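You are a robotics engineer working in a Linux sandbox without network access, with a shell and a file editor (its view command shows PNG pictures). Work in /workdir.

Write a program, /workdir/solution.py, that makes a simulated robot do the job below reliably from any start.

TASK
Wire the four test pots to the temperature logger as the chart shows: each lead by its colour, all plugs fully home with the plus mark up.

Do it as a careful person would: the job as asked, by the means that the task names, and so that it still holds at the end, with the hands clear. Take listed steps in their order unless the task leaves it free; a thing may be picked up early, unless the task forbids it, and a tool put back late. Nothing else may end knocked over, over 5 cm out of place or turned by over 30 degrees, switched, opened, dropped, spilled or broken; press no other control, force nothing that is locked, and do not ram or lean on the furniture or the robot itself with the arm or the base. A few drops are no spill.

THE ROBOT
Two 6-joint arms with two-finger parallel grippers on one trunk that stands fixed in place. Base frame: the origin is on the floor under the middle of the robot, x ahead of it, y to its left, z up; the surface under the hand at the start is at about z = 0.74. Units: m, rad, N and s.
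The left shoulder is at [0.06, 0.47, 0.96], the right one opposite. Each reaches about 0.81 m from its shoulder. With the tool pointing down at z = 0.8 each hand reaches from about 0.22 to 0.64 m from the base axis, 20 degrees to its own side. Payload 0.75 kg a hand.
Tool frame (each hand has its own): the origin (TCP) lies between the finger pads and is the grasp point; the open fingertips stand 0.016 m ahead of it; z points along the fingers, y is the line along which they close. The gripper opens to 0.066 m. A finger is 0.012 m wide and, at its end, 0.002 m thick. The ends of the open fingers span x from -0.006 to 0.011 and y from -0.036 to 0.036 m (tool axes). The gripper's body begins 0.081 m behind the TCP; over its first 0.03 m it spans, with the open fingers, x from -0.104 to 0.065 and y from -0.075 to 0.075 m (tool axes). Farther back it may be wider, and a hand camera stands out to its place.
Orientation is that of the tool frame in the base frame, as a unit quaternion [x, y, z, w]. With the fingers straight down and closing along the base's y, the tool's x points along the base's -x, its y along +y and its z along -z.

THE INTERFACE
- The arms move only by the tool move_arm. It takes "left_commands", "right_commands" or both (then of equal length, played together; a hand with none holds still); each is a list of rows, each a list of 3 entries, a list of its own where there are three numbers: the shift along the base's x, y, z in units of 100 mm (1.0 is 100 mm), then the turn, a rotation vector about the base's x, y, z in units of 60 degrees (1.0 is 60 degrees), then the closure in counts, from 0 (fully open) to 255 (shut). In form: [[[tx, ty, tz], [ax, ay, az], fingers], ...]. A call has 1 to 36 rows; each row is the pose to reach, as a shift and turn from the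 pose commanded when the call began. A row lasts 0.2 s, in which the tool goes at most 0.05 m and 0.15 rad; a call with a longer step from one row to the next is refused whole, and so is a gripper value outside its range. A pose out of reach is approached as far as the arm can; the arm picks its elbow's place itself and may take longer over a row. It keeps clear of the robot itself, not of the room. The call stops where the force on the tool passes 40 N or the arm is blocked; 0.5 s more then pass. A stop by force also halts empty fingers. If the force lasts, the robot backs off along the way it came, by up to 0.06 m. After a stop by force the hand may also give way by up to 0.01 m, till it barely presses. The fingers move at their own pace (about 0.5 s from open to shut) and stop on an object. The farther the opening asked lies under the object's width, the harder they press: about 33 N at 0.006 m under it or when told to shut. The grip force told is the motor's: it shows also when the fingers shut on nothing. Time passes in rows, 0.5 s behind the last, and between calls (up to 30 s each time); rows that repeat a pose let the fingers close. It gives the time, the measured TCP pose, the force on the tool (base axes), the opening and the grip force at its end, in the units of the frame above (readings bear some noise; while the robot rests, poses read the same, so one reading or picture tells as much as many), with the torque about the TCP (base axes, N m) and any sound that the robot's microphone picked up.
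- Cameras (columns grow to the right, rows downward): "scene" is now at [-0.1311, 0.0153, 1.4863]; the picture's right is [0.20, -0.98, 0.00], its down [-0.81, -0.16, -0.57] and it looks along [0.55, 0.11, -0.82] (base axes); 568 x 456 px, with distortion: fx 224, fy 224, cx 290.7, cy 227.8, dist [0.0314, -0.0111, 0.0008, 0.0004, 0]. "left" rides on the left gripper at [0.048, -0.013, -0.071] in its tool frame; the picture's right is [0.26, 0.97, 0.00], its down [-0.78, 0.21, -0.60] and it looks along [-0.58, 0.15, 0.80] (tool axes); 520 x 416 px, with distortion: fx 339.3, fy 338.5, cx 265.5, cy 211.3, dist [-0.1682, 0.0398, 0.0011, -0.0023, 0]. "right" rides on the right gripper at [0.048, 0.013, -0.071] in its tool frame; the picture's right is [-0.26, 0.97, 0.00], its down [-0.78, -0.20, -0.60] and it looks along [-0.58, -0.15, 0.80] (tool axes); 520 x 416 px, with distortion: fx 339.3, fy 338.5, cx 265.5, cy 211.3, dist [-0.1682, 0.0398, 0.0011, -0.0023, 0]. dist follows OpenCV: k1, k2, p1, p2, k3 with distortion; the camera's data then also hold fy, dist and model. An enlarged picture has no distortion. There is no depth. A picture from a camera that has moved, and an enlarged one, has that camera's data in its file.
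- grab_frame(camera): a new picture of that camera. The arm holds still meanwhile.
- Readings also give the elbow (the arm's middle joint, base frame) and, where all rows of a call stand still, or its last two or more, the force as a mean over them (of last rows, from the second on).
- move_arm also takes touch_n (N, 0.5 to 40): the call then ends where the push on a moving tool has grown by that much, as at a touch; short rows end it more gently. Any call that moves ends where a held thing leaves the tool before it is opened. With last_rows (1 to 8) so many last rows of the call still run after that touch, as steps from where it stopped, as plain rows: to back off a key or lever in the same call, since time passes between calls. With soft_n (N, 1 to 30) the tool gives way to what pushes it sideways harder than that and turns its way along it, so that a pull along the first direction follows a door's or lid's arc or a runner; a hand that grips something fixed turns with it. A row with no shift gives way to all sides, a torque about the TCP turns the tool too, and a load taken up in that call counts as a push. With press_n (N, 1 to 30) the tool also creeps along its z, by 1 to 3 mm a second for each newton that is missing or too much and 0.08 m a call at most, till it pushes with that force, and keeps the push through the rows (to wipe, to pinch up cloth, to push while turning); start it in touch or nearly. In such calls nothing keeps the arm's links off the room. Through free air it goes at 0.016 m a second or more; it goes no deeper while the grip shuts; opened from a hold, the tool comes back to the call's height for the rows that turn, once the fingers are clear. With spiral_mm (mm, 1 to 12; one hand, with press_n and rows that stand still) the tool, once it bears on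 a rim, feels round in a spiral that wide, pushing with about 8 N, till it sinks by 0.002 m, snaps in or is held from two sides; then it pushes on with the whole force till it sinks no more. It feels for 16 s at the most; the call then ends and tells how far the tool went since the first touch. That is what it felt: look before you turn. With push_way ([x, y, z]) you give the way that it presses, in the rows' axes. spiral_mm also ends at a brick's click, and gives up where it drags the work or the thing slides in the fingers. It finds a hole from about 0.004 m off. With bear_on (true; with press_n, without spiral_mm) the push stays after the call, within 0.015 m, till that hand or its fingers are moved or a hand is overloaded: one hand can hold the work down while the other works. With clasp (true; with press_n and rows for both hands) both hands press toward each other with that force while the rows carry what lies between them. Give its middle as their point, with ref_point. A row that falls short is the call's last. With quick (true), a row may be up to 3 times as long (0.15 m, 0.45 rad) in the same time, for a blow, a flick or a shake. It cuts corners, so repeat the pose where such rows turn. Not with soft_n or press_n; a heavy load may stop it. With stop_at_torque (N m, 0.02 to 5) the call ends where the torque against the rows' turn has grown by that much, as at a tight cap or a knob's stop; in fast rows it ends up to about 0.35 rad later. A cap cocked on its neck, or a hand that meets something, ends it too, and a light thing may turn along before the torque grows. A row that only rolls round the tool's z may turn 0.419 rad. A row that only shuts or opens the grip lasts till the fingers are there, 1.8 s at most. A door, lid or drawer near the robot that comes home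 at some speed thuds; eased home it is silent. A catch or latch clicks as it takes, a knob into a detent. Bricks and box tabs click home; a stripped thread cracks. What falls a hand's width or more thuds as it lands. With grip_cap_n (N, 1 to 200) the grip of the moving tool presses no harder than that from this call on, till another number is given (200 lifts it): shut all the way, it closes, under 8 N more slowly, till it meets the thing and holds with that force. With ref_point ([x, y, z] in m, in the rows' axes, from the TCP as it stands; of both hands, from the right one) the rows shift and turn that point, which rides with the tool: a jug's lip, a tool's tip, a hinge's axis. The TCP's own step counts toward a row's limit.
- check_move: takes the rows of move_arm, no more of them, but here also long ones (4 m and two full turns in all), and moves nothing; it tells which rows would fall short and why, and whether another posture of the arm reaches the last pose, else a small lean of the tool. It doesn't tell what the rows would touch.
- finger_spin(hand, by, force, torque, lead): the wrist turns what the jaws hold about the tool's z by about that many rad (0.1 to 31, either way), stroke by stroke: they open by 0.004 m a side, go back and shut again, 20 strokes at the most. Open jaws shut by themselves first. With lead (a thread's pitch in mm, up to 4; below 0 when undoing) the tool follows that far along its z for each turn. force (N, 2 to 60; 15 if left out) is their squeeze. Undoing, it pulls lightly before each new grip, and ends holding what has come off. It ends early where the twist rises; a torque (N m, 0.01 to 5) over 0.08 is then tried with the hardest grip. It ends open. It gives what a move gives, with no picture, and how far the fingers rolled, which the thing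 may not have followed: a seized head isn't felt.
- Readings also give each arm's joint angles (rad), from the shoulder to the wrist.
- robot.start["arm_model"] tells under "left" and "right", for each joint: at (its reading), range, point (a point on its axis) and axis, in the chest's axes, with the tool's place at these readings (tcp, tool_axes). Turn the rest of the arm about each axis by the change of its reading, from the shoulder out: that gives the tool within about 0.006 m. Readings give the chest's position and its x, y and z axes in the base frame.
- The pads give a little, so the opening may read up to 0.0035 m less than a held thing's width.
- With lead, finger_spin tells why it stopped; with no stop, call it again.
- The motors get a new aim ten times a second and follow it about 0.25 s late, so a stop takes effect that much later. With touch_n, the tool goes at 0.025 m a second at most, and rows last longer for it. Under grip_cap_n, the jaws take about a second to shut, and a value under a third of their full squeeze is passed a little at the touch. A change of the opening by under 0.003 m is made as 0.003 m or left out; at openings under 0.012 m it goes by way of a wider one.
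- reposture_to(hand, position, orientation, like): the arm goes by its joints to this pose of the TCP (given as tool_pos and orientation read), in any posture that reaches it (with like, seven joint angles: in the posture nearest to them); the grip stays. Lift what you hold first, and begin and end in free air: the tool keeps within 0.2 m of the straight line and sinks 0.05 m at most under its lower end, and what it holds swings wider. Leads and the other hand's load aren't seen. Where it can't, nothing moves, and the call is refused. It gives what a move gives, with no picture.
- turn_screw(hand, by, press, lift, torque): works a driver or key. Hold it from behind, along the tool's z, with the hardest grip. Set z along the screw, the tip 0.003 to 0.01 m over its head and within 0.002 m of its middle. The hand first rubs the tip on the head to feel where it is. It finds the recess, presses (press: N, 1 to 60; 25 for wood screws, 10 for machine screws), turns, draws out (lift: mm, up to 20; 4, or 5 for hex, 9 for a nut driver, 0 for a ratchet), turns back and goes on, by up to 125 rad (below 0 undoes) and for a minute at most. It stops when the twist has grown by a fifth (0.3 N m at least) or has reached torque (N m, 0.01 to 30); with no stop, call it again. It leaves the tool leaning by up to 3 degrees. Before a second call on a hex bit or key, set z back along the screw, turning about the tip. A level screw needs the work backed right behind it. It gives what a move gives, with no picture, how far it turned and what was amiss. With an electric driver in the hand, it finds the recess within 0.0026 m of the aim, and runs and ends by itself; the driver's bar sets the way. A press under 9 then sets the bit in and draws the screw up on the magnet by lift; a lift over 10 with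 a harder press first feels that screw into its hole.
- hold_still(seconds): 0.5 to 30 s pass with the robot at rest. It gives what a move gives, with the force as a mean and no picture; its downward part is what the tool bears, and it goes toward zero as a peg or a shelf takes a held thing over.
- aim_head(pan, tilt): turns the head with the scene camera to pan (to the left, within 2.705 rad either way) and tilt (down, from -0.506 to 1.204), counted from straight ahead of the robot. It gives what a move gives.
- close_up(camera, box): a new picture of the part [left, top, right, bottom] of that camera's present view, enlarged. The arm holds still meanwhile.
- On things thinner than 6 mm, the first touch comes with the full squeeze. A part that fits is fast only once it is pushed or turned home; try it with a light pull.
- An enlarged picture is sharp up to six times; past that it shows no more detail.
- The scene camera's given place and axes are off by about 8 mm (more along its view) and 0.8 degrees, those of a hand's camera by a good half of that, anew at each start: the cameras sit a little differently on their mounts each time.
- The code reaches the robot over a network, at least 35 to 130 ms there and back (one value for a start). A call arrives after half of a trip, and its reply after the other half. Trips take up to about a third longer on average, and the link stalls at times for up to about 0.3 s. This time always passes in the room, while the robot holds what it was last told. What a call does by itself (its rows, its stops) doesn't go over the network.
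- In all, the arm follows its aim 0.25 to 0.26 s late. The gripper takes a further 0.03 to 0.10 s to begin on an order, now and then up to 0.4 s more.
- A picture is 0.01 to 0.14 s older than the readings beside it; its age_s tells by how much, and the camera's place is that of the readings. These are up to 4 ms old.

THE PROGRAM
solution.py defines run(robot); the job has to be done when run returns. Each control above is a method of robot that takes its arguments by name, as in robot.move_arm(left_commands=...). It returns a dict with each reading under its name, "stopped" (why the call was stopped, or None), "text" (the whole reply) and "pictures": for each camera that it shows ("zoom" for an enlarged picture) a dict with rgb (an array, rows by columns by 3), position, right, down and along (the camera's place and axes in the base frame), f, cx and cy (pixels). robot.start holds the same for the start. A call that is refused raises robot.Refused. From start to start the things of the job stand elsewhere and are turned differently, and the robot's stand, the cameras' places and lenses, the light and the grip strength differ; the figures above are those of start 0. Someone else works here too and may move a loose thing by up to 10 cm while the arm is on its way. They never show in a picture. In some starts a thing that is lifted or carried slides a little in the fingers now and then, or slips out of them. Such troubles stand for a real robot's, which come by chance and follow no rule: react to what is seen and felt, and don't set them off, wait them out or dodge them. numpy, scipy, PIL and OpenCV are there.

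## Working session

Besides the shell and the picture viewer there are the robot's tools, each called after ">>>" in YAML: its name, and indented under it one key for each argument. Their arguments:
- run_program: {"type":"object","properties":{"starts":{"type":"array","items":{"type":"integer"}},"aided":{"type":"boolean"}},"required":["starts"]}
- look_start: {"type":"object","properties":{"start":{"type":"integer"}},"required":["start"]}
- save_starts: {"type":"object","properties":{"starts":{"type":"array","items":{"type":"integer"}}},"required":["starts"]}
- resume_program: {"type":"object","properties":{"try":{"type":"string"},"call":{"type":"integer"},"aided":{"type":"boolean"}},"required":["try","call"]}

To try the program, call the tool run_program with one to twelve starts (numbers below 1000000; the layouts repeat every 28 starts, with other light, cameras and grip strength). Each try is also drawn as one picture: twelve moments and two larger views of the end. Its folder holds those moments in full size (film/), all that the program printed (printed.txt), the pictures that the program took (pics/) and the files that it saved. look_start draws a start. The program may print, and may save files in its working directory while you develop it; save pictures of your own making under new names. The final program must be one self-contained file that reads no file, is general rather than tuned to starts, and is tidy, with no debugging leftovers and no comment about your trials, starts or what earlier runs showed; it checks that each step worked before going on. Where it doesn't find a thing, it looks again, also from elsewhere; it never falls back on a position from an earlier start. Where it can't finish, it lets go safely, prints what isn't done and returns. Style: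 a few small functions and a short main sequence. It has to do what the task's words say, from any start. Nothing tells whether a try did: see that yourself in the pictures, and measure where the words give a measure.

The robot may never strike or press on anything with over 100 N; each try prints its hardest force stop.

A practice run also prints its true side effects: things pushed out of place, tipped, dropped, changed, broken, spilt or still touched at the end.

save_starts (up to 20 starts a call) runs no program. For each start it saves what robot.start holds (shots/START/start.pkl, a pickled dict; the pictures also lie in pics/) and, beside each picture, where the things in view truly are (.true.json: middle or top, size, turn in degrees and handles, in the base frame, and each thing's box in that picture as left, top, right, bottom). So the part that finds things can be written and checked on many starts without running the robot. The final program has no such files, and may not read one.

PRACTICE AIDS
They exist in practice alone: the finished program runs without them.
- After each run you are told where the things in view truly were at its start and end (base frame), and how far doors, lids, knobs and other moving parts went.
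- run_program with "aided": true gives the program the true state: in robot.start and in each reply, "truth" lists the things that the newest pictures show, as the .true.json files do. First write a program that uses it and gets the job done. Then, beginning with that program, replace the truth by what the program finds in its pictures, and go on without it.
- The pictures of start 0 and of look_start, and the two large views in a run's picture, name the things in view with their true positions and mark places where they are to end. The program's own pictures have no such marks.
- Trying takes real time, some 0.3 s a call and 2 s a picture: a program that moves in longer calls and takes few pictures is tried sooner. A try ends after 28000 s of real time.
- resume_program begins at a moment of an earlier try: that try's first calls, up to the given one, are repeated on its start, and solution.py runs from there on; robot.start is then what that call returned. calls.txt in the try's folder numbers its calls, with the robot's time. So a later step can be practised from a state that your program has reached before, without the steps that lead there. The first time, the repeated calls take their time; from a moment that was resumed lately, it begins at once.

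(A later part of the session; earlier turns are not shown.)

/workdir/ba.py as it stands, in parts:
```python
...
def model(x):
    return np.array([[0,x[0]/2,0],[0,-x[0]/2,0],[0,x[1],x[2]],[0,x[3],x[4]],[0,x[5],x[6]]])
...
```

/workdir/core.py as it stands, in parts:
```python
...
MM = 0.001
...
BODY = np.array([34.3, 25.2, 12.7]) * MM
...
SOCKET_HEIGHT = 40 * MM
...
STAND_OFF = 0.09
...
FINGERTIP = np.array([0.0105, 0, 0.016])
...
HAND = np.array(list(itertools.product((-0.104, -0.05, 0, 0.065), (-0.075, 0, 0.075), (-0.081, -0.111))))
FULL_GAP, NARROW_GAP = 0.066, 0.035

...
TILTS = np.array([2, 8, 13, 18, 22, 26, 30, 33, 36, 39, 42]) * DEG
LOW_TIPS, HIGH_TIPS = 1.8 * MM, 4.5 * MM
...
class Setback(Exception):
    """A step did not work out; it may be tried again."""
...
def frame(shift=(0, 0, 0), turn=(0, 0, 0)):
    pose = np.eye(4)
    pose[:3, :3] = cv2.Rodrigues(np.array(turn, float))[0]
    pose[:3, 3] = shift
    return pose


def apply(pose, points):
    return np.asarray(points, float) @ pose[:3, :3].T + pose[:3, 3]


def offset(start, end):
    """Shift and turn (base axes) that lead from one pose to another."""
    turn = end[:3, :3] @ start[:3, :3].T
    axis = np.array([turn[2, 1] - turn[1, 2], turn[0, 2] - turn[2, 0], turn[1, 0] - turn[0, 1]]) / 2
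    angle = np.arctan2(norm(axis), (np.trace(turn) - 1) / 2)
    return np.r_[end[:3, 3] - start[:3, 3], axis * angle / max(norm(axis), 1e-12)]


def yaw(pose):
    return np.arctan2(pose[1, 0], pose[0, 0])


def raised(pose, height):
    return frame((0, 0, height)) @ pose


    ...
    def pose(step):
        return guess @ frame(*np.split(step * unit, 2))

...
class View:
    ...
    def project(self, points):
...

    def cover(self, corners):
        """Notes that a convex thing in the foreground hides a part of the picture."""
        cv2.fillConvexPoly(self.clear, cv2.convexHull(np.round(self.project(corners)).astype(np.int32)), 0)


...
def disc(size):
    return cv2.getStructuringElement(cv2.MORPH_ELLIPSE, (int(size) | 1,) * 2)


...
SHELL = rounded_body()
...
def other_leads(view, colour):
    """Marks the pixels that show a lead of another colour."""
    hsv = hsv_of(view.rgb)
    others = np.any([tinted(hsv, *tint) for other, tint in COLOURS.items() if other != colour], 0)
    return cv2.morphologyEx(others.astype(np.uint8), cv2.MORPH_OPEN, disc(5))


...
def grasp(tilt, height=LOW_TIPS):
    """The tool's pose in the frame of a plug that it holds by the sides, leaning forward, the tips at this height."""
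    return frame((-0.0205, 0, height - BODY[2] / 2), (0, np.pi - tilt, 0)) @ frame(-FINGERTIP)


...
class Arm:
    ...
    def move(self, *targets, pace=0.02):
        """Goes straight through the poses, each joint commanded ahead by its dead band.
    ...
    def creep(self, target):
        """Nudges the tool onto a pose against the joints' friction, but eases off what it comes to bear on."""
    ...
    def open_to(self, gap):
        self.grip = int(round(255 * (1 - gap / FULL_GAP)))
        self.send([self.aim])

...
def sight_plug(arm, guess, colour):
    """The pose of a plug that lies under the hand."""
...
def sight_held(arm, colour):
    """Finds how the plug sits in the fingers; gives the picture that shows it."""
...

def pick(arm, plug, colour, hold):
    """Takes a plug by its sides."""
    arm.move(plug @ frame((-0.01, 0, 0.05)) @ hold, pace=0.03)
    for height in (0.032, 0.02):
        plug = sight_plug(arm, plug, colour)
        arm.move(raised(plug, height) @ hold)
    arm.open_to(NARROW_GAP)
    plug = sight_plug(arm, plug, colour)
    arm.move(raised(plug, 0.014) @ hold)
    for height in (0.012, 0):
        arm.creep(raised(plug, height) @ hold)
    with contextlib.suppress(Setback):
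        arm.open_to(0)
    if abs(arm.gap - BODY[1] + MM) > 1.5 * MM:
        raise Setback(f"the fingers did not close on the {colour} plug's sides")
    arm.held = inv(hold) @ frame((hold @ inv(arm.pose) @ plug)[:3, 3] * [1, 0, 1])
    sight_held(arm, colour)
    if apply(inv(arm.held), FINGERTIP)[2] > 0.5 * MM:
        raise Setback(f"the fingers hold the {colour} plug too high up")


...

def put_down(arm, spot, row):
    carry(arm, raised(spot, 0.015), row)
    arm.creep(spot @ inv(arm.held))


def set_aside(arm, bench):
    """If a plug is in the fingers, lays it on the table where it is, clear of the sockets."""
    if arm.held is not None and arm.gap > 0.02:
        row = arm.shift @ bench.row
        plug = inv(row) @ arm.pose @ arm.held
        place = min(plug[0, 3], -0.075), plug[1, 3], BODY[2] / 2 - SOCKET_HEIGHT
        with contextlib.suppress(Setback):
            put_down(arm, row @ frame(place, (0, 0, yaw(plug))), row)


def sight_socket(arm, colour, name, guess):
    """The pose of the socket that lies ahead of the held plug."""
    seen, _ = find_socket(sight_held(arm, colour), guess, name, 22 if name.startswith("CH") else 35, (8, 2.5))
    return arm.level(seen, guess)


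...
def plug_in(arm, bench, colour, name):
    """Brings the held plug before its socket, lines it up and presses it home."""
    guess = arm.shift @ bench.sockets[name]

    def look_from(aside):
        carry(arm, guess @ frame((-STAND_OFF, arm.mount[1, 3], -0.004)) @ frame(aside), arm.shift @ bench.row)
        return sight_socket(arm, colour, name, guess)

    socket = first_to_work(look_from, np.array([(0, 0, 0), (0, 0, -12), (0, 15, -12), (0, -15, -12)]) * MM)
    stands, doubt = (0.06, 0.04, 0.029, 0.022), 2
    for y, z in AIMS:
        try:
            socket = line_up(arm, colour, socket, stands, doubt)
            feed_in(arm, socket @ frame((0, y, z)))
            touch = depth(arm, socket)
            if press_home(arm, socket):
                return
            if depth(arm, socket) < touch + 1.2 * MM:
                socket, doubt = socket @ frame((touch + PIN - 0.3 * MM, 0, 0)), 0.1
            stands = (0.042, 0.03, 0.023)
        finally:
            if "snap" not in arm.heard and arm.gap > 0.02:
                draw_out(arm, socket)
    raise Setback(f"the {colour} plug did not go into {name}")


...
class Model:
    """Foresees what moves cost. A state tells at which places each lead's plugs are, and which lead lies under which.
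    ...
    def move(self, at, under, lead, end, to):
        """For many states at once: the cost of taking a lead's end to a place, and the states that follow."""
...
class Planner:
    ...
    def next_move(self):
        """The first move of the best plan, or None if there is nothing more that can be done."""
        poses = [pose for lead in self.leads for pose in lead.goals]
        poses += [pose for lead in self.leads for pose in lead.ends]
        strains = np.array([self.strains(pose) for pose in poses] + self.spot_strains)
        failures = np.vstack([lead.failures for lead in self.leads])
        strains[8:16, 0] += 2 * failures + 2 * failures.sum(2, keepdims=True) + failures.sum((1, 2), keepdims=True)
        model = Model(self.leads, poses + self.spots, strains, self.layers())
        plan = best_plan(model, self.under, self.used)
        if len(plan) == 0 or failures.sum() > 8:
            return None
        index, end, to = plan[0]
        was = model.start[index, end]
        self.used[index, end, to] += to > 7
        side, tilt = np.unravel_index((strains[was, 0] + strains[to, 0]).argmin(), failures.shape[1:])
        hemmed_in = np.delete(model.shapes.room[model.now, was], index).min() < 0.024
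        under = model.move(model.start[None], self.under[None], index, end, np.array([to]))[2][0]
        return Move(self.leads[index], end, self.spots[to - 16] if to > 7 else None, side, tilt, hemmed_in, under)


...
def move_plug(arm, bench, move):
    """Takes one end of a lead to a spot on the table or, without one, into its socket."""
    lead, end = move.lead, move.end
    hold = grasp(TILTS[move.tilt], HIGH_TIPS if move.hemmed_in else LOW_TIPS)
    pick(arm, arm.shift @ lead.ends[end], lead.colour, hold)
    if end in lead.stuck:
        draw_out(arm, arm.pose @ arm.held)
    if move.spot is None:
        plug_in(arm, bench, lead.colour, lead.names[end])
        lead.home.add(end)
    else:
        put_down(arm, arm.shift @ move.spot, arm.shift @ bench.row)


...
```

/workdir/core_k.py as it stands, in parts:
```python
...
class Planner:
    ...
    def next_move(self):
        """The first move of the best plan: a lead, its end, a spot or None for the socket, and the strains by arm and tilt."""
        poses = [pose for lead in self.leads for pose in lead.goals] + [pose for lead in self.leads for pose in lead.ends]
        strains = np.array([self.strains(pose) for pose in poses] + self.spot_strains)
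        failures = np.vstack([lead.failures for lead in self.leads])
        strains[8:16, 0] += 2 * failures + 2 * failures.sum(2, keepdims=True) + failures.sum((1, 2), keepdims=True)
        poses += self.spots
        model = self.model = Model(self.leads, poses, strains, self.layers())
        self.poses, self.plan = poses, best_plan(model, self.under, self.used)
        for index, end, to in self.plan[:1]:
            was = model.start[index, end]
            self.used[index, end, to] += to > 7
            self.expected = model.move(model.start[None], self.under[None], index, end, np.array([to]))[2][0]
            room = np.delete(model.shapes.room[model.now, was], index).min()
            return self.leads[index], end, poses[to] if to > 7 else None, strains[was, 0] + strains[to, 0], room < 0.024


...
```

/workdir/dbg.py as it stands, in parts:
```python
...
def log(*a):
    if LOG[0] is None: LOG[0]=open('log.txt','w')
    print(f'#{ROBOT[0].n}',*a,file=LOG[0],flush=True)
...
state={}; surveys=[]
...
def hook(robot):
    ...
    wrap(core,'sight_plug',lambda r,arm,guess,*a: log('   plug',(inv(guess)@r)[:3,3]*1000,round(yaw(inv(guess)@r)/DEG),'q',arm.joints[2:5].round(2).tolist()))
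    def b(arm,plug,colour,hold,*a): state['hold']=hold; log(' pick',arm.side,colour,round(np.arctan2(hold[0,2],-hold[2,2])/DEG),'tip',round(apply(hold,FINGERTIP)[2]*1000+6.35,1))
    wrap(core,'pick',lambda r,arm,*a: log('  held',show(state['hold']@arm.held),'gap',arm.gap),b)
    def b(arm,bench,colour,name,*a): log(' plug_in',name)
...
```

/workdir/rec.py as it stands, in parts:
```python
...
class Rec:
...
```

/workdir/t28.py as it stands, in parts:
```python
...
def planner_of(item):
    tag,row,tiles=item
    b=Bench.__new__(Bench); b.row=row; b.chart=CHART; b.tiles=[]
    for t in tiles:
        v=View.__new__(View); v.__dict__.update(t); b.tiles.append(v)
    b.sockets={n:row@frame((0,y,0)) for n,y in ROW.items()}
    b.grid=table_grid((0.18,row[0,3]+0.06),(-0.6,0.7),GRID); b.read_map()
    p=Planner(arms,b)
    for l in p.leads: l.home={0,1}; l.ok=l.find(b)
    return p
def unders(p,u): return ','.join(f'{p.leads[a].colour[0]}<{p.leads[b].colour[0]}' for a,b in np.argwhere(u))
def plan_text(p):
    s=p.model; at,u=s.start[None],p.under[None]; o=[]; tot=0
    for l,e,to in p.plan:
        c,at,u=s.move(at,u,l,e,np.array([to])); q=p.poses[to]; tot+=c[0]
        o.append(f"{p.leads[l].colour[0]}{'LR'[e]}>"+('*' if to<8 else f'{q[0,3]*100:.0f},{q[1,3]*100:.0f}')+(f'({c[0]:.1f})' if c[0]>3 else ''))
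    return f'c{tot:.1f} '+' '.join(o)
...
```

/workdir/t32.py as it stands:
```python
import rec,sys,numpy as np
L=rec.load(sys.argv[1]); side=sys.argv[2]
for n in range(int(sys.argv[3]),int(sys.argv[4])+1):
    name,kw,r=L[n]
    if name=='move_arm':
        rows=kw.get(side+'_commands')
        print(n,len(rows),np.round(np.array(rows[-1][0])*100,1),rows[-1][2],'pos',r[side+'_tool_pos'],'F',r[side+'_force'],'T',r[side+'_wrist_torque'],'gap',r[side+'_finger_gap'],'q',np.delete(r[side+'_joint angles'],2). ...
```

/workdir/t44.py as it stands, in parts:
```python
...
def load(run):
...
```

```bash
cd /workdir && python - <<'E'
s=open('core.py').read()
def rep(a,b):
    global s
    assert s.count(a)==1,(s.count(a),a)
    s=s.replace(a,b)
old=s[s.index('def pick('):s.index('def put_down(')]
rep(old,'''def check_grip(arm, colour):
    """Makes sure that the fingers hold the plug well, and no other lead along with it."""
    view = sight_held(arm, colour)
    if apply(inv(arm.held), FINGERTIP)[2] > 0.5 * MM:
        raise Setback(f"the fingers hold the {colour} plug too high up")
    body = view.silhouette(apply(arm.pose @ arm.held, SHELL))
    if (cv2.erode(body, disc(7)) & other_leads(view, colour)).sum() > 40:
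        raise Setback(f"another lead lies on the {colour} plug")


def pick(arm, plug, colour, tilt, hemmed_in):
    """Takes a plug by its sides. If it is hemmed in, the fingers sweep its top and slide down close along its sides."""
    tips = HIGH_TIPS if hemmed_in else LOW_TIPS
    hold, top = grasp(tilt, tips), BODY[2] + MM - tips
    arm.move(plug @ frame((-0.01, 0, 0.05)) @ hold, pace=0.03)
    for height in (0.032, 0.02):
        plug = sight_plug(arm, plug, colour)
        arm.move(raised(plug, height) @ hold)
    arm.open_to(NARROW_GAP)
    plug = sight_plug(arm, plug, colour)
    if hemmed_in:
        arm.open_to(BODY[1] / 2)
    arm.move(raised(plug, 0.014) @ hold)
    arm.creep(raised(plug, top) @ hold)
    if hemmed_in:
        arm.open_to(TIGHT_GAP)
    arm.creep(plug @ hold)
    with contextlib.suppress(Setback):
        arm.open_to(0)
    if abs(arm.gap - BODY[1] + MM) > 1.5 * MM:
        raise Setback(f"the fingers did not close on the {colour} plug's sides")
    arm.held = inv(hold) @ frame((hold @ inv(arm.pose) @ plug)[:3, 3] * [1, 0, 1])
    check_grip(arm, colour)


def carry(arm, goal, row):
    """Brings the held plug to a pose, low and behind the plugs that are already in; turns back if it snags."""
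    start = arm.pose @ arm.held
    start = row @ frame((min(0, -0.075 - (inv(row) @ start)[0, 3]), 0, 0)) @ inv(row) @ start
    lift, over = (raised(pose, row[2, 3] + 0.018 - pose[2, 3]) for pose in (start, goal))
    first = raised(start, min(0.018, lift[2, 3] - start[2, 3]))
    try:
        arm.move(*(pose @ inv(arm.held) for pose in (first, lift, over, goal)))
    except Setback:
        arm.move(lift @ inv(arm.held))
        raise


''')
rep('''    def cover(self, corners):
        """Notes that a convex thing in the foreground hides a part of the picture."""
        cv2.fillConvexPoly(self.clear, cv2.convexHull(np.round(self.project(corners)).astype(np.int32)), 0)
''','''    def silhouette(self, corners):
        """Marks the pixels that a convex thing takes up."""
        hull = cv2.convexHull(np.round(self.project(corners)).astype(np.int32))
        return cv2.fillConvexPoly(np.zeros_like(self.clear), hull, 1)

    def cover(self, corners):
        """Notes that a thing in the foreground hides a part of the picture."""
        self.clear[self.silhouette(corners) > 0] = 0
''')
rep('''    guess = arm.shift @ bench.sockets[name]

    def look_from(aside):
        carry(arm, guess @ frame((-STAND_OFF, arm.mount[1, 3], -0.004)) @ frame(aside), arm.shift @ bench.row)
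        return sight_socket(arm, colour, name, guess)

''','''    guess = arm.shift @ bench.sockets[name]
    stand = guess @ frame((-STAND_OFF, arm.mount[1, 3], -0.004))
    carry(arm, stand, arm.shift @ bench.row)

    def look_from(aside):
        if aside.any():
            arm.move(stand @ frame(aside) @ inv(arm.held))
        return sight_socket(arm, colour, name, guess)

''')
rep("FULL_GAP, NARROW_GAP = 0.066, 0.035","FULL_GAP, NARROW_GAP, TIGHT_GAP = 0.066, 0.035, 0.0285")
rep('''    hold = grasp(TILTS[move.tilt], HIGH_TIPS if move.hemmed_in else LOW_TIPS)
    pick(arm, arm.shift @ lead.ends[end], lead.colour, hold)
''','''    pick(arm, arm.shift @ lead.ends[end], lead.colour, TILTS[move.tilt], move.hemmed_in)
''')
rep('''        hemmed_in = np.delete(model.shapes.room[model.now, was], index).min() < 0.024
''','''        room = np.delete(model.shapes.room[model.now, was], index).min()
        hemmed_in = room < 0.024 or model.apart[tuple(model.start[index])] < 0.035
''')
open('core.py','w').write(s)
s=open('dbg.py').read()
a="    def b(arm,plug,colour,hold,*a): state['hold']=hold; log("
assert a in s
s=s.replace(a,"    def b(arm,plug,colour,tilt,h): hold=state['hold']=grasp(tilt,HIGH_TIPS if h else LOW_TIPS); log(")
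open('dbg.py','w').write(s)
E
cat > exp6.py <<'E'
import sys; sys.path.insert(0,'/workdir')
import core, dbg
from rec import Rec
def run(robot):
    robot=Rec(robot); dbg.hook(robot)
    p=core.pick; core.pick=lambda arm,plug,colour,tilt,h: p(arm,plug,colour,tilt,True)
    core.run(robot)
E
cp exp6.py solution.py; python -c "import core,dbg"
```

```text
(no output)
```

>>> run_program:
  starts: [391,363,364]

```text
start 391: the program ran to its end; ended at 599 s after 320 calls; force stops 0; side effects: none; picture: runs/034_start391/film.png
truly, at the start (base frame, m): yellow lead middle [0.279, 0.213, 0.742]; yellow plug middle [0.387, 0.189, 0.746], turned -121.0 degrees; yellow plug middle [0.351, 0.129, 0.746], turned -121.0 degrees; green lead middle [0.326, -0.31, 0.742]; green plug middle [0.436, -0.291, 0.746], turned -99.0 degrees; green plug middle [0.426, -0.361, 0.746], turned -99.0 degrees; orange lead middle [0.235, 0.335, 0.74]; orange plug middle [0.331, 0.393, 0.746], turned -77.0 degrees; orange plug middle [0.345, 0.324, 0.747], turned -74.0 degrees; purple lead middle [0.333, 0.086, 0.742]; purple plug middle [0.442, 0.062, 0.746], turned -121.0 degrees; purple plug middle [0.406, 0.002, 0.746], turned -121.0 degrees
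truly, at the end (base frame, m): yellow lead middle [0.279, 0.181, 0.743]; yellow plug middle [0.387, 0.188, 0.746], turned -120.0 degrees; yellow plug middle [0.343, 0.041, 0.747], turned -116.0 degrees; green lead middle [0.326, -0.31, 0.742]; green plug middle [0.436, -0.291, 0.746], turned -99.0 degrees; green plug middle [0.426, -0.361, 0.746], turned -99.0 degrees; orange lead middle [0.244, 0.33, 0.742]; orange plug middle [0.352, 0.377, 0.746], turned -82.0 degrees; orange plug middle [0.347, 0.302, 0.746], turned -80.0 degrees; purple lead middle [0.329, 0.08, 0.742]; purple plug middle [0.456, 0.063, 0.746], turned -115.0 degrees; purple plug middle [0.389, -0.02, 0.746], turned -121.0 degrees
trying again: the fingers did not close on the orange plug's sides
trying again: the fingers did not close on the orange plug's sides
trying again: the fingers did not close on the orange plug's sides
trying again: the fingers did not close on the orange plug's sides
trying again: the fingers did not close on the orange plug's sides
trying again: the fingers did not close on the purple plug's sides
trying again: the fingers did not close on the purple plug's sides
trying again: the fingers did not close on the purple plug's sides
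trying again: the fingers did not close on the purple plug's sides
not done: no plug is home in CH 1, CH 2, CH 3, CH 4, pot 1, pot 2, pot 3, pot 4

start 363: the program ran to its end; ended at 841 s after 494 calls; force stops 0; side effects: none; picture: runs/034_start363/film.png
truly, at the start (base frame, m): yellow lead middle [0.279, 0.213, 0.742]; yellow plug middle [0.387, 0.189, 0.746], turned -121.0 degrees; yellow plug middle [0.351, 0.129, 0.746], turned -121.0 degrees; green lead middle [0.326, -0.31, 0.742]; green plug middle [0.436, -0.291, 0.746], turned -99.0 degrees; green plug middle [0.426, -0.361, 0.746], turned -99.0 degrees; orange lead middle [0.235, 0.335, 0.74]; orange plug middle [0.331, 0.393, 0.746], turned -77.0 degrees; orange plug middle [0.345, 0.324, 0.747], turned -74.0 degrees; purple lead middle [0.333, 0.086, 0.742]; purple plug middle [0.442, 0.062, 0.746], turned -121.0 degrees; purple plug middle [0.406, 0.002, 0.746], turned -121.0 degrees
truly, at the end (base frame, m): yellow lead middle [0.258, 0.068, 0.742]; yellow plug middle [0.391, 0.19, 0.746], turned -58.0 degrees; yellow plug middle [0.344, -0.054, 0.746], turned -107.0 degrees; green lead middle [0.204, -0.245, 0.733]; green plug middle [0.295, -0.116, 0.746], turned -64.0 degrees; green plug middle [0.298, -0.425, 0.746], turned -160.0 degrees; orange lead middle [0.229, 0.289, 0.739]; orange plug middle [0.357, 0.36, 0.746], turned -76.0 degrees; orange plug middle [0.314, 0.254, 0.746], turned -78.0 degrees; purple lead middle [0.374, 0.071, 0.749]; purple plug middle [0.512, 0.055, 0.78], turned -91.0 degrees; purple plug middle [0.435, 0.032, 0.746], turned -102.0 degrees
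trying again: the fingers did not close on the orange plug's sides
trying again: the fingers did not close on the orange plug's sides
trying again: the fingers did not close on the yellow plug's sides
trying again: the fingers did not close on the orange plug's sides
trying again: the fingers did not close on the green plug's sides
trying again: the fingers did not close on the purple plug's sides
trying again: the fingers did not close on the green plug's sides
trying again: the fingers did not close on the green plug's sides
trying again: the fingers did not close on the green plug's sides
trying again: the fingers did not close on the purple plug's sides
trying again: the fingers did not close on the purple plug's sides
trying again: the fingers did not close on the purple plug's sides
trying again: the fingers did not close on the purple plug's sides
trying again: the fingers did not close on the purple plug's sides
not done: no plug is home in CH 1, CH 3, CH 4, pot 1, pot 2, pot 3, pot 4

start 364: the program ran to its end; ended at 641 s after 395 calls; force stops 0; side effects: none; picture: runs/034_start364/film.png
truly, at the start (base frame, m): yellow lead middle [0.346, 0.286, 0.742]; yellow plug middle [0.456, 0.306, 0.746], turned -98.0 degrees; yellow plug middle [0.446, 0.237, 0.746], turned -98.0 degrees; green lead middle [0.266, -0.255, 0.742]; green plug middle [0.352, -0.184, 0.746], turned -69.0 degrees; green plug middle [0.378, -0.249, 0.746], turned -69.0 degrees; orange lead middle [0.263, 0.395, 0.743]; orange plug middle [0.344, 0.465, 0.746], turned -60.0 degrees; orange plug middle [0.355, 0.433, 0.746], turned -52.0 degrees; purple lead middle [0.365, 0.081, 0.742]; purple plug middle [0.476, 0.094, 0.746], turned -102.0 degrees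; purple plug middle [0.462, 0.026, 0.746], turned -102.0 degrees
truly, at the end (base frame, m): yellow lead middle [0.346, 0.286, 0.742]; yellow plug middle [0.456, 0.306, 0.746], turned -98.0 degrees; yellow plug middle [0.446, 0.237, 0.746], turned -98.0 degrees; green lead middle [0.252, -0.145, 0.742]; green plug middle [0.351, -0.087, 0.746], turned -86.0 degrees; green plug middle [0.369, -0.249, 0.746], turned -130.0 degrees; orange lead middle [0.269, 0.407, 0.743]; orange plug middle [0.355, 0.471, 0.746], turned -66.0 degrees; orange plug middle [0.361, 0.444, 0.746], turned -60.0 degrees; purple lead middle [0.42, -0.06, 0.754]; purple plug middle [0.512, 0.106, 0.78], turned -91.0 degrees; purple plug middle [0.511, -0.23, 0.78], turned -90.0 degrees
trying again: the fingers did not close on the green plug's sides
trying again: the fingers did not close on the orange plug's sides
trying again: the fingers did not close on the orange plug's sides
trying again: the fingers did not close on the orange plug's sides
trying again: the fingers did not close on the orange plug's sides
trying again: the fingers did not close on the orange plug's sides
trying again: the fingers did not close on the orange plug's sides
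trying again: the fingers did not close on the orange plug's sides
trying again: the fingers did not close on the green plug's sides
not done: no plug is home in CH 1, CH 3, CH 4, pot 1, pot 2, pot 3
```

```bash
cd /workdir && cp stub.py solution.py; grep -E "pick |creep|held|FAILED" runs/034_start391/log.txt | uniq | cut -c1-140 | head -24; python t32.py 034_start391 left 32 46 2>&1 | cut -c1-190
```

```text
#26  pick left orange 30 tip 4.5
#38    creep 1 [-0.9  0.3 -5.9] [ 0.2  0.  -0.8] [2.8 0.8 5.6]
#41    creep 2 [ -0.3   0.5 -10.2] [-4.4  0.7 -9.3] [-2.2 -0.1  1.2]
#42 pick FAILED the fingers did not close on the orange plug's sides
#49  pick left orange 30 tip 4.5
#59    creep 1 [-0.8  0.6 -5.9] [-0.1 -0.1 -0.3] [ 2.9 -0.3  4.7]
#62    creep 2 [-0.1 -0.2 -9.6] [-2.7  1.5 -9.2] [0.7 0.6 1.5]
#63 pick FAILED the fingers did not close on the orange plug's sides
#70  pick left orange 33 tip 4.5
#83    creep 2 [-0.5 -0.2 -5. ] [ 0.4 -1.1 -0.6] [-1.4 -1.5 -0.9]
#86    creep 2 [ 0.4 -1.1 -9.9] [-2.2  0.6 -9.2] [ 0.1 -1.  -0.6]
#87 pick FAILED the fingers did not close on the orange plug's sides
#94  pick left orange 36 tip 4.5
#106    creep 1 [ 0.6 -1.2 -3.6] [-0.5 -0.8 -0.9] [-4.7  4.   8.2]
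#109    creep 2 [ -1.4  -0.2 -10.5] [-5.3  1.4 -9.6] [-1.  -0.2 -2.7]
#110 pick FAILED the fingers did not close on the orange plug's sides
#117  pick left yellow 22 tip 4.5
#130    creep 4 [ 1.4 -0.  -3.9] [ 0.1 -0.1 -0.8] [ 0.1 -0.4 -1.2]
#135    creep 4 [ 0.9 -0.2 -9.8] [-1.8  0.9 -0. ] [ 1.7 -3.6  3.1]
#137   held [ 0.4  0.8 -0. ] [-0.2  0.9  1. ] gap 0.0238
#140    creep 2 [ -1.9  -0.7 -14.9] [-0.1 -0.4  0.4] [ 1.3 -2.   3.3]
#147  pick left purple 26 tip 4.5
#159    creep 3 [ 1.3  0.1 -5.2] [ 0.2 -0.6 -1.6] [-1.   2.6 -0.1]
#164    creep 4 [ -1.   -0.6 -11.4] [-0.1  0.1  0.7] [ 2.4 -4.4  2.8]
33 4 [  1.9  -0.1 -12.3] 0 pos [0.3264, 0.3933, 0.7829] F [-4.0, 1.5, 5.3] T [-0.16, 0.21, -0.04] gap 0.0661 q [0.553, 0.194, 2.688, 1.222, -0.41, -0.483] None 
34 1 [0. 0. 0.] 120 pos [0.3265, 0.3935, 0.7829] F [-3.8, 2.0, 1.7] T [-0.04, 0.03, -0.04] gap 0.035 q [0.553, 0.194, 2.686, 1.227, -0.41, -0.492] None 
36 1 [0. 0. 0.] 206 pos [0.3276, 0.3941, 0.7832] F [-2.2, -0.8, 2.4] T [0.16, -0.17, 0.11] gap 0.0129 q [0.546, 0.194, 2.686, 1.211, -0.408, -0.483] None 
37 3 [-7.1  1.8 -7.3] 206 pos [0.3258, 0.3931, 0.7784] F [4.0, 0.3, 4.0] T [-0.17, 0.26, 0.0] gap 0.0129 q [0.55, 0.216, 2.693, 1.138, -0.415, -0.405] None 
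38 1 [-0.6 -0.2 -5.7] 206 pos [0.3249, 0.393, 0.7735] F [2.8, 0.8, 5.6] T [-0.12, 0.27, 0.04] gap 0.0129 q [0.553, 0.243, 2.693, 1.089, -0.429, -0.347] None 
39 1 [0. 0. 0.] 145 pos [0.3254, 0.3925, 0.7737] F [0.4, -2.5, -0.3] T [0.11, -0.18, 0.09] gap 0.028 q [0.553, 0.243, 2.695, 1.075, -0.429, -0.342] None 
40 1 [ 0.1 -0.3 -7.7] 145 pos [0.3296, 0.3904, 0.7724] F [-6.3, 1.5, 26.7] T [0.27, 0.42, 0.08] gap 0.0283 q [0.553, 0.262, 2.695, 0.99, -0.459, -0.253] None 
41 2 [ 9.6 -3.1 12.5] 145 pos [0.3297, 0.3917, 0.7731] F [-2.2, -0.1, 1.2] T [0.16, -0.2, -0.02] gap 0.028 q [0.552, 0.258, 2.695, 1.007, -0.457, -0.274] None 
42 1 [0. 0. 0.] 255 pos [0.3294, 0.3931, 0.7737] F [-1.5, 0.2, -0.7] T [0.1, -0.24, -0.04] gap 0.0 q [0.55, 0.255, 2.693, 1.025, -0.456, -0.29] None 
43 2 [-0.2  2.7  1.3] 255 pos [0.3297, 0.394, 0.7735] F [1.6, -3.4, -2.2] T [0.1, -0.18, 0.12] gap 0.0 q [0.545, 0.255, 2.693, 1.023, -0.452, -0.29] None 
44 1 [0. 0. 0.] 100 pos [0.3304, 0.3938, 0.7739] F [-0.4, -2.4, -1.0] T [0.13, -0.16, 0.09] gap 0.04 q [0.541, 0.253, 2.695, 1.009, -0.452, -0.284] None 
45 12 [ 0.4  4.4 72. ] 100 pos [0.3267, 0.401, 0.8407] F [-0.7, -0.5, -6.0] T [-0.07, 0.03, -0.08] gap 0.04 q [0.536, -0.093, 2.676, 1.909, -0.417, -1.246] None 
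46 19 [-28.4 141.1 147. ] 0 pos [0.3017, 0.5394, 0.993] F [-6.6, -1.5, -5.2] T [0.06, -0.25, -0.01] gap 0.0661 q [-0.276, -0.332, 2.14, -0.005, 1.328, -0.248] None 
```

```bash
cd /workdir && python - <<'E'
s=open('core.py').read()
def rep(a,b):
    global s
    assert s.count(a)==1,(s.count(a),a)
    s=s.replace(a,b)
old=s[s.index('def check_grip('):s.index('def pick(')]
rep(old,'''def check_grip(arm, colour):
    """Makes sure that the fingers hold the plug well; if they caught another lead too, slides the plug away from it."""
    view = sight_held(arm, colour)
    plug, cords = arm.pose @ arm.held, other_leads(view, colour)

    def covered(aside):
        return (cv2.erode(view.silhouette(apply(plug, SHELL + [0, aside, 0])), disc(7)) & cords).sum()

    if covered(0) > 40 or arm.gap > BODY[1] + 0.5 * MM:
        clear = plug @ frame((0, 3 * min((-0.01, 0.01), key=covered), 0)) @ inv(arm.held)
        arm.move(raised(clear, 0.005))
        arm.creep(clear)
        raise Setback(f"the fingers caught something along with the {colour} plug")
    if apply(inv(arm.held), FINGERTIP)[2] > 0.5 * MM:
        raise Setback(f"the fingers hold the {colour} plug too high up")


''')
rep("    if abs(arm.gap - BODY[1] + MM) > 1.5 * MM:\n","    if not -2.5 * MM < arm.gap - BODY[1] < 5 * MM:\n")
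rep("0.066, 0.035, 0.0285","0.066, 0.035, 0.032")
rep('''        arm.move(lift @ inv(arm.held))
        raise
''','''        arm.move(frame(0.6 * offset(arm.pose @ arm.held, lift)[:3]) @ arm.pose)
        raise
''')
old=s[s.index('def set_aside('):s.index('def sight_socket(')]
rep(old,'''def set_aside(arm, bench):
    """If the fingers hold a plug in the air, lays it on the table where it is, clear of the sockets."""
    if arm.held is None or arm.gap < 0.02:
        return
    row = arm.shift @ bench.row
    plug = inv(row) @ arm.pose @ arm.held
    place = min(plug[0, 3], -0.075), plug[1, 3], BODY[2] / 2 - SOCKET_HEIGHT
    if plug[2, 3] > place[2] + 0.012:
        with contextlib.suppress(Setback):
            put_down(arm, row @ frame(place, (0, 0, yaw(plug))), row)


''')
open('core.py','w').write(s)
E
grep -h "    plug " runs/033_*/log.txt | head -0; python - <<'E'
import glob,re,numpy as np
z=[]
for f in glob.glob('/workdir/runs/03[13]_*/log.txt'):
    L=open(f).read().split('\n')
    for i,l in enumerate(L):
        if ' pick ' in l and 'tip' in l:
            s=[float(re.search(r'\[(.*?)\]',m)[1].split()[2]) for m in L[i+1:i+5] if '   plug [' in m]
            if len(s)==3: z.append(sum(s))
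print(len(z),np.percentile(z,[0,1,5,50,95,99,100]))
E
sed -i 's/p=Planner(arms,b)/p=Planner(arms,b,[Lead(b,c) for c in CHART])/' t28.py; cat > t54.py <<'E'
import sys,pickle,core,t28,dbg,numpy as np
bp=core.best_plan
def best(m,*a):
    r=bp(m,*a); dbg.state.update(model=m,plan=r); return r
core.best_plan=best
M0=core.Model.lay_out
def lay(self,*a):
    M0(self,*a); self.crowding*=W
core.Model.lay_out=lay
for run in sys.argv[2:]:
    S=pickle.load(open(f'runs/{run}/surveys.pkl','rb'))
    for k in map(int,sys.argv[1].split(',')):
        for W in (1,2,4):
            p=t28.planner_of(S[k]); p.next_move(); print(run,k,W,f'[{dbg.unders(p,p.under)}]',dbg.plan_text(p),flush=True)
E
python t54.py 0,1,2 033_start391
```

```text
340 [-7.2   -6.283 -4.805 -2.     1.905  6.305  8.8  ]
033_start391 0 1 [y<o,p<y] c31.4 oL>35,52 gL>31,-6 gR>35,-12 yR>*(5.0) pL>* yL>* pR>*(4.2) oL>35,40 gL>35,16 gR>* gL>* oR>31,6 oL>31,14 oR>* oL>*
033_start391 0 2 [y<o,p<y] c37.4 oL>35,52 gL>31,-6 gR>35,-12 yR>*(7.9) pL>*(3.0) oL>35,40 yL>*(4.0) pR>*(5.9) gL>35,16 gR>* gL>* oR>31,6 oL>31,14 oR>* oL>*
033_start391 0 4 [y<o,p<y] c43.9 gL>40,-14 gR>44,-20 yR>35,8(7.6) pR>40,-2 oR>35,32 yR>*(7.2) yL>* pL>* gL>31,-10 gL>35,16(3.9) gR>35,-8 gR>* gL>* pR>* oR>31,6 oL>31,14 oR>* oL>*
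033_start391 1 1 [p<y] c30.6 yR>*(5.0) pL>* gL>31,-6 gR>35,-12 yL>* pR>*(4.2) oL>40,38 gL>35,16 gR>* gL>* oR>31,6 oL>31,14 oR>* oL>*
033_start391 1 2 [p<y] c35.6 oL>40,38 gL>40,-14 gR>40,-22 yR>35,8(3.7) pR>40,-2 yR>*(4.6) yL>* pL>* gL>31,-10 gR>31,-18 pR>* gL>35,16 gR>* gL>* oR>31,6 oL>31,14 oR>* oL>*
033_start391 1 4 [p<y] c49.0 oL>40,38 gL>31,-6 gR>35,-12 yR>*(13.9) pL>*(3.3) yL>*(6.6) pR>*(9.2) gL>35,16 gR>* gL>* oR>31,6 oL>31,14 oR>* oL>*
033_start391 2 1 [p<y] c25.2 pL>* gL>31,-6 gR>35,-12 yL>* pR>*(4.2) oL>40,38 gL>35,16 gR>* gL>* oR>31,6 oL>31,14 oR>* oL>*
033_start391 2 2 [p<y] c28.1 pL>* gL>31,-6 gR>35,-12 yL>*(3.6) pR>*(5.9) oL>40,38 gL>35,16 gR>* gL>* oR>31,6 oL>31,14 oR>* oL>*
033_start391 2 4 [p<y] c33.7 pL>* gL>31,-6 gR>35,-12 yL>*(5.7) pR>*(9.2) oL>40,38 gL>35,16 gR>* gL>* oR>31,6 oL>31,14 oR>* oL>*
```

```bash
cd /workdir && cp exp6.py solution.py; python -c "import core,dbg"
```

```text
(no output)
```

>>> run_program:
  starts: [391,363,364]

```text
start 391: the program ran to its end; ended at 1550 s after 953 calls; force stops 0; side effects: none; picture: runs/035_start391/film.png
truly, at the start (base frame, m): yellow lead middle [0.279, 0.213, 0.742]; yellow plug middle [0.387, 0.189, 0.746], turned -121.0 degrees; yellow plug middle [0.351, 0.129, 0.746], turned -121.0 degrees; green lead middle [0.326, -0.31, 0.742]; green plug middle [0.436, -0.291, 0.746], turned -99.0 degrees; green plug middle [0.426, -0.361, 0.746], turned -99.0 degrees; orange lead middle [0.235, 0.335, 0.74]; orange plug middle [0.331, 0.393, 0.746], turned -77.0 degrees; orange plug middle [0.345, 0.324, 0.747], turned -74.0 degrees; purple lead middle [0.333, 0.086, 0.742]; purple plug middle [0.442, 0.062, 0.746], turned -121.0 degrees; purple plug middle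 [0.406, 0.002, 0.746], turned -121.0 degrees
truly, at the end (base frame, m): yellow lead middle [0.42, 0.172, 0.754]; yellow plug middle [0.512, 0.34, 0.78], turned -91.0 degrees; yellow plug middle [0.512, 0.005, 0.78], turned -90.0 degrees; green lead middle [0.277, -0.269, 0.742]; green plug middle [0.316, -0.147, 0.746], turned -45.0 degrees; green plug middle [0.446, -0.336, 0.746], turned -118.0 degrees; orange lead middle [0.222, 0.371, 0.738]; orange plug middle [0.349, 0.408, 0.746], turned -84.0 degrees; orange plug middle [0.311, 0.316, 0.746], turned -99.0 degrees; purple lead middle [0.42, -0.107, 0.753]; purple plug middle [0.512, 0.055, 0.78], turned -90.0 degrees; purple plug middle [0.512, -0.28, 0.78], turned -90.0 degrees
trying again: the fingers did not close on the orange plug's sides
trying again: the fingers did not close on the orange plug's sides
trying again: the fingers did not close on the green plug's sides
trying again: the fingers did not close on the yellow plug's sides
trying again: the fingers did not close on the orange plug's sides
trying again: the fingers did not close on the orange plug's sides
trying again: the fingers did not close on the green plug's sides
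trying again: the fingers did not close on the yellow plug's sides
trying again: the fingers did not close on the yellow plug's sides
trying again: the fingers did not close on the yellow plug's sides
trying again: the fingers did not close on the yellow plug's sides
trying again: the fingers did not close on the yellow plug's sides
trying again: the fingers did not close on the yellow plug's sides
trying again: the fingers did not close on the yellow plug's sides
trying again: the fingers did not close on the yellow plug's sides
trying again: the fingers did not close on the yellow plug's sides
trying again: the fingers did not close on the purple plug's sides
trying again: the fingers did not close on the purple plug's sides
trying again: the fingers did not close on the purple plug's sides
trying again: the fingers did not close on the green plug's sides
trying again: the fingers did not close on the green plug's sides
trying again: the fingers did not close on the green plug's sides
trying again: the fingers did not close on the green plug's sides
trying again: the fingers did not close on the orange plug's sides
trying again: the fingers did not close on the green plug's sides
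trying again: the fingers did not close on the orange plug's sides
trying again: the fingers did not close on the orange plug's sides
trying again: the fingers did not close on the orange plug's sides
not done: no plug is home in CH 1, CH 4, pot 2, pot 3

start 363: the program ran to its end; ended at 2086 s after 1195 calls; force stops 0; side effects: none; picture: runs/035_start363/film.png
truly, at the start (base frame, m): yellow lead middle [0.279, 0.213, 0.742]; yellow plug middle [0.387, 0.189, 0.746], turned -121.0 degrees; yellow plug middle [0.351, 0.129, 0.746], turned -121.0 degrees; green lead middle [0.326, -0.31, 0.742]; green plug middle [0.436, -0.291, 0.746], turned -99.0 degrees; green plug middle [0.426, -0.361, 0.746], turned -99.0 degrees; orange lead middle [0.235, 0.335, 0.74]; orange plug middle [0.331, 0.393, 0.746], turned -77.0 degrees; orange plug middle [0.345, 0.324, 0.747], turned -74.0 degrees; purple lead middle [0.333, 0.086, 0.742]; purple plug middle [0.442, 0.062, 0.746], turned -121.0 degrees; purple plug middle [0.406, 0.002, 0.746], turned -121.0 degrees
truly, at the end (base frame, m): yellow lead middle [0.42, 0.17, 0.754]; yellow plug middle [0.512, 0.34, 0.78], turned -90.0 degrees; yellow plug middle [0.512, 0.005, 0.78], turned -90.0 degrees; green lead middle [0.276, -0.249, 0.742]; green plug middle [0.345, -0.132, 0.746], turned -61.0 degrees; green plug middle [0.425, -0.358, 0.746], turned -121.0 degrees; orange lead middle [0.302, 0.43, 0.742]; orange plug middle [0.384, 0.482, 0.746], turned -78.0 degrees; orange plug middle [0.428, 0.427, 0.746], turned -82.0 degrees; purple lead middle [0.42, -0.107, 0.753]; purple plug middle [0.512, 0.055, 0.78], turned -90.0 degrees; purple plug middle [0.512, -0.28, 0.78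], turned -90.0 degrees
trying again: the fingers did not close on the orange plug's sides
trying again: the fingers did not close on the yellow plug's sides
trying again: the fingers did not close on the yellow plug's sides
trying again: the fingers did not close on the yellow plug's sides
trying again: the fingers did not close on the orange plug's sides
trying again: the fingers did not close on the yellow plug's sides
trying again: the fingers did not close on the purple plug's sides
trying again: the fingers did not close on the orange plug's sides
trying again: the fingers did not close on the purple plug's sides
trying again: the fingers did not close on the yellow plug's sides
trying again: the fingers did not close on the orange plug's sides
trying again: the fingers did not close on the yellow plug's sides
trying again: the fingers did not close on the yellow plug's sides
trying again: the fingers did not close on the yellow plug's sides
trying again: the fingers did not close on the yellow plug's sides
trying again: the fingers did not close on the orange plug's sides
trying again: the fingers did not close on the yellow plug's sides
trying again: the fingers did not close on the yellow plug's sides
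trying again: the fingers did not close on the yellow plug's sides
trying again: the fingers did not close on the yellow plug's sides
trying again: the fingers did not close on the yellow plug's sides
trying again: the fingers did not close on the yellow plug's sides
trying again: the fingers did not close on the yellow plug's sides
trying again: the fingers did not close on the purple plug's sides
trying again: the fingers did not close on the purple plug's sides
trying again: the fingers did not close on the purple plug's sides
trying again: the fingers did not close on the purple plug's sides
trying again: the fingers did not close on the purple plug's sides
trying again: the fingers did not close on the purple plug's sides
trying again: the fingers did not close on the purple plug's sides
trying again: the fingers did not close on the purple plug's sides
trying again: the fingers did not close on the purple plug's sides
trying again: the fingers did not close on the purple plug's sides
not done: no plug is home in CH 1, CH 4, pot 2, pot 3

start 364: the program ran to its end; ended at 1383 s after 750 calls; force stops 0; side effects: none; picture: runs/035_start364/film.png
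truly, at the start (base frame, m): yellow lead middle [0.346, 0.286, 0.742]; yellow plug middle [0.456, 0.306, 0.746], turned -98.0 degrees; yellow plug middle [0.446, 0.237, 0.746], turned -98.0 degrees; green lead middle [0.266, -0.255, 0.742]; green plug middle [0.352, -0.184, 0.746], turned -69.0 degrees; green plug middle [0.378, -0.249, 0.746], turned -69.0 degrees; orange lead middle [0.263, 0.395, 0.743]; orange plug middle [0.344, 0.465, 0.746], turned -60.0 degrees; orange plug middle [0.355, 0.433, 0.746], turned -52.0 degrees; purple lead middle [0.365, 0.081, 0.742]; purple plug middle [0.476, 0.094, 0.746], turned -102.0 degrees; purple plug middle [0.462, 0.026, 0.746], turned -102.0 degrees
truly, at the end (base frame, m): yellow lead middle [0.337, 0.258, 0.742]; yellow plug middle [0.456, 0.306, 0.746], turned -98.0 degrees; yellow plug middle [0.431, 0.155, 0.746], turned -117.0 degrees; green lead middle [0.279, -0.236, 0.742]; green plug middle [0.392, -0.127, 0.746], turned -50.0 degrees; green plug middle [0.386, -0.304, 0.746], turned -100.0 degrees; orange lead middle [0.275, 0.411, 0.743]; orange plug middle [0.375, 0.484, 0.746], turned -73.0 degrees; orange plug middle [0.386, 0.393, 0.746], turned -80.0 degrees; purple lead middle [0.41, -0.065, 0.759]; purple plug middle [0.512, 0.106, 0.78], turned -91.0 degrees; purple plug middle [0.511, -0.23, 0.78], turned -90.0 degrees
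trying again: the fingers did not close on the purple plug's sides
trying again: the fingers did not close on the purple plug's sides
trying again: the fingers did not close on the purple plug's sides
trying again: the fingers did not close on the purple plug's sides
trying again: the fingers did not close on the green plug's sides
trying again: the fingers did not close on the green plug's sides
trying again: the fingers did not close on the green plug's sides
trying again: the fingers did not close on the green plug's sides
trying again: the fingers did not close on the green plug's sides
trying again: the fingers did not close on the green plug's sides
trying again: the fingers did not close on the green plug's sides
trying again: the fingers did not close on the green plug's sides
trying again: the fingers did not close on the orange plug's sides
trying again: the fingers did not close on the orange plug's sides
trying again: the fingers did not close on the orange plug's sides
trying again: the fingers did not close on the orange plug's sides
trying again: the fingers did not close on the orange plug's sides
trying again: the fingers did not close on the orange plug's sides
trying again: the fingers did not close on the orange plug's sides
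trying again: the fingers did not close on the orange plug's sides
trying again: the fingers did not close on the orange plug's sides
not done: no plug is home in CH 1, CH 3, CH 4, pot 1, pot 2, pot 3
```

```bash
cd /workdir && cp stub.py solution.py; python - <<'E'
import re,glob,numpy as np
for f in glob.glob('runs/035_*/log.txt'):
    L=open(f).read().split('\n'); ok=[];bad=[]
    for i,l in enumerate(L):
        if ' pick ' in l and 'tip' in l:
            c=[m for m in L[i+1:i+9] if 'creep' in m][:2]
            if len(c)<2: continue
            v=[[float(x) for x in g.split()] for g in re.findall(r'\[(.*?)\]',c[0])]
            w=[[float(x) for x in g.split()] for g in re.findall(r'\[(.*?)\]',c[1])]
            (bad if w[1][2]<-4 else ok).append((v[1][2],v[2][2],int(l.split()[4])))
    print(f); print(' ok',sorted(ok)); print(' bad',sorted(bad))
E
python - <<'E'
import rec
L=rec.load('035_start364')
print([(n,e[0],list(e[2]['pictures'])) for n,e in enumerate(L[30:42],30)])
E
grep -E "MOVE|plug \[|FAILED" runs/035_start364/log.txt | uniq | head -16 | cut -c1-120; ls runs/035_start364/pics | head -5
```

```text
runs/035_start363/log.txt
 ok [(-2.5, 0.7, 26), (-1.9, -0.8, 30), (-1.8, -0.5, 26), (-1.2, 3.8, 26), (-0.9, 2.0, 36), (-0.9, 5.0, 22), (-0.8, 4.1, 22), (-0.5, 7.7, 18), (-0.4, 5.1, 36), (-0.4, 6.6, 26), (-0.3, 6.9, 36), (-0.2, 5.6, 33)]
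 bad [(-1.6, 0.8, 26), (-1.6, 2.3, 26), (-1.4, 2.0, 30), (-1.4, 3.6, 22), (-1.3, 0.2, 36), (-1.3, 9.0, 22), (-1.2, 7.1, 33), (-1.0, 6.5, 18), (-0.9, 3.4, 13), (-0.7, 3.6, 33), (-0.7, 7.6, 22), (-0.6, 4.2, 26), (-0.6, 5.6, 18), (-0.6, 7.6, 36), (-0.5, 4.0, 33), (-0.5, 4.5, 22), (-0.5, 7.0, 18), (-0.4, 5.1, 26), (-0.4, 5.7, 36), (-0.3, 3.7, 26), (-0.3, 3.7, 30), (-0.3, 4.3, 26), (-0.3, 4.9, 36), (-0.3, 6.2, 33), (-0.3, 7.9, 33), (-0.2, 5.4, 30), (-0.1, 1.5, 22), (-0.0, 4.6, 33), (-0.0, 6.3, 33), (-0.0, 6.8, 30), (0.0, 8.8, 22), (0.1, 4.7, 36), (0.5, 4.3, 30)]
runs/035_start364/log.txt
 ok [(-2.3, 1.2, 22), (-2.1, 1.1, 30), (-2.0, -2.6, 36), (-1.8, 8.2, 33), (-1.6, 0.7, 30), (-1.5, 4.7, 33)]
 bad [(-2.5, -1.1, 22), (-2.4, 0.8, 22), (-2.2, -0.4, 26), (-2.2, 0.6, 26), (-2.2, 1.7, 30), (-2.2, 2.3, 18), (-2.1, 1.9, 13), (-2.0, -0.3, 30), (-2.0, 0.9, 33), (-2.0, 3.3, 22), (-1.9, -0.5, 33), (-1.9, -0.2, 36), (-1.9, 0.0, 26), (-1.9, 1.5, 36), (-1.9, 1.7, 18), (-1.8, -0.9, 22), (-1.8, 1.7, 26), (-1.8, 6.2, 26), (-1.7, 0.2, 36), (-1.7, 1.7, 26), (-1.6, 2.3, 30)]
runs/035_start391/log.txt
 ok [(-1.4, 2.5, 18), (-1.3, 5.4, 26), (-1.3, 6.8, 26), (-0.9, 5.1, 36), (-0.7, 1.8, 36), (-0.5, 8.8, 30), (-0.3, 4.1, 30)]
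 bad [(-1.5, 4.0, 13), (-1.4, 4.1, 13), (-1.3, 1.1, 18), (-1.2, -0.6, 33), (-1.2, 5.5, 18), (-1.2, 7.4, 26), (-1.2, 7.5, 26), (-1.2, 8.1, 18), (-1.2, 9.0, 30), (-1.1, 1.1, 22), (-1.1, 4.3, 22), (-1.1, 5.6, 22), (-1.1, 8.1, 30), (-1.0, 1.8, 22), (-1.0, 2.3, 36), (-0.9, 6.9, 36), (-0.9, 7.3, 22), (-0.8, 1.4, 22), (-0.8, 7.6, 22), (-0.8, 7.7, 26), (-0.8, 8.6, 22), (-0.7, 1.2, 26), (-0.7, 6.4, 26), (-0.6, -0.7, 30), (-0.6, 0.5, 30), (-0.6, 7.3, 33), (-0.5, -2.5, 42), (-0.5, 5.3, 26)]
[(30, 'close_up', ['zoom']), (31, 'move_arm', []), (32, 'move_arm', []), (33, 'close_up', ['zoom']), (34, 'move_arm', []), (35, 'move_arm', []), (36, 'move_arm', []), (37, 'move_arm', []), (38, 'move_arm', []), (39, 'move_arm', []), (40, 'move_arm', []), (41, 'move_arm', [])]
#26 MOVE purple pot 4 from [491.  29.] -10 to [371.  40.]
#28    plug [ 0.4  0.4 -0.7] -2 q [1.29, -0.47, 0.8]
#30    plug [-0.3  0.3 -0.1] 0 q [1.21, -0.43, 0.78]
#33    plug [-0.2 -0.3  0.5] 0 q [1.22, -0.45, 0.75]
#43 pick FAILED the fingers did not close on the purple plug's sides
#50 MOVE purple pot 4 from [497.  35.] -10 to [461.  -0.]
#52    plug [ 0.3 -0.4 -0.7] -2 q [1.33, -0.56, 0.74]
#54    plug [-0.2 -0.  -0. ] 0 q [1.29, -0.54, 0.69]
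#57    plug [-0.   0.1  0.3] 0 q [1.29, -0.56, 0.68]
#81 MOVE purple CH 2 from [507.  97.] -10 to socket
#83    plug [-2.   0.6 -1.1] -2 q [1.52, -0.48, 0.66]
#85    plug [0.  0.3 0.2] 0 q [1.48, -0.44, 0.62]
#88    plug [-0.3 -0.3  0.2] 0 q [1.48, -0.47, 0.6]
#100 pick FAILED the fingers did not close on the purple plug's sides
#107 MOVE purple CH 2 from [503.  81.] -10 to socket
#109    plug [ 0.   1.5 -0.9] 0 q [1.52, -0.61, 0.63]
000_left.json
000_left.png
000_right.json
000_right.png
000_scene.json
```

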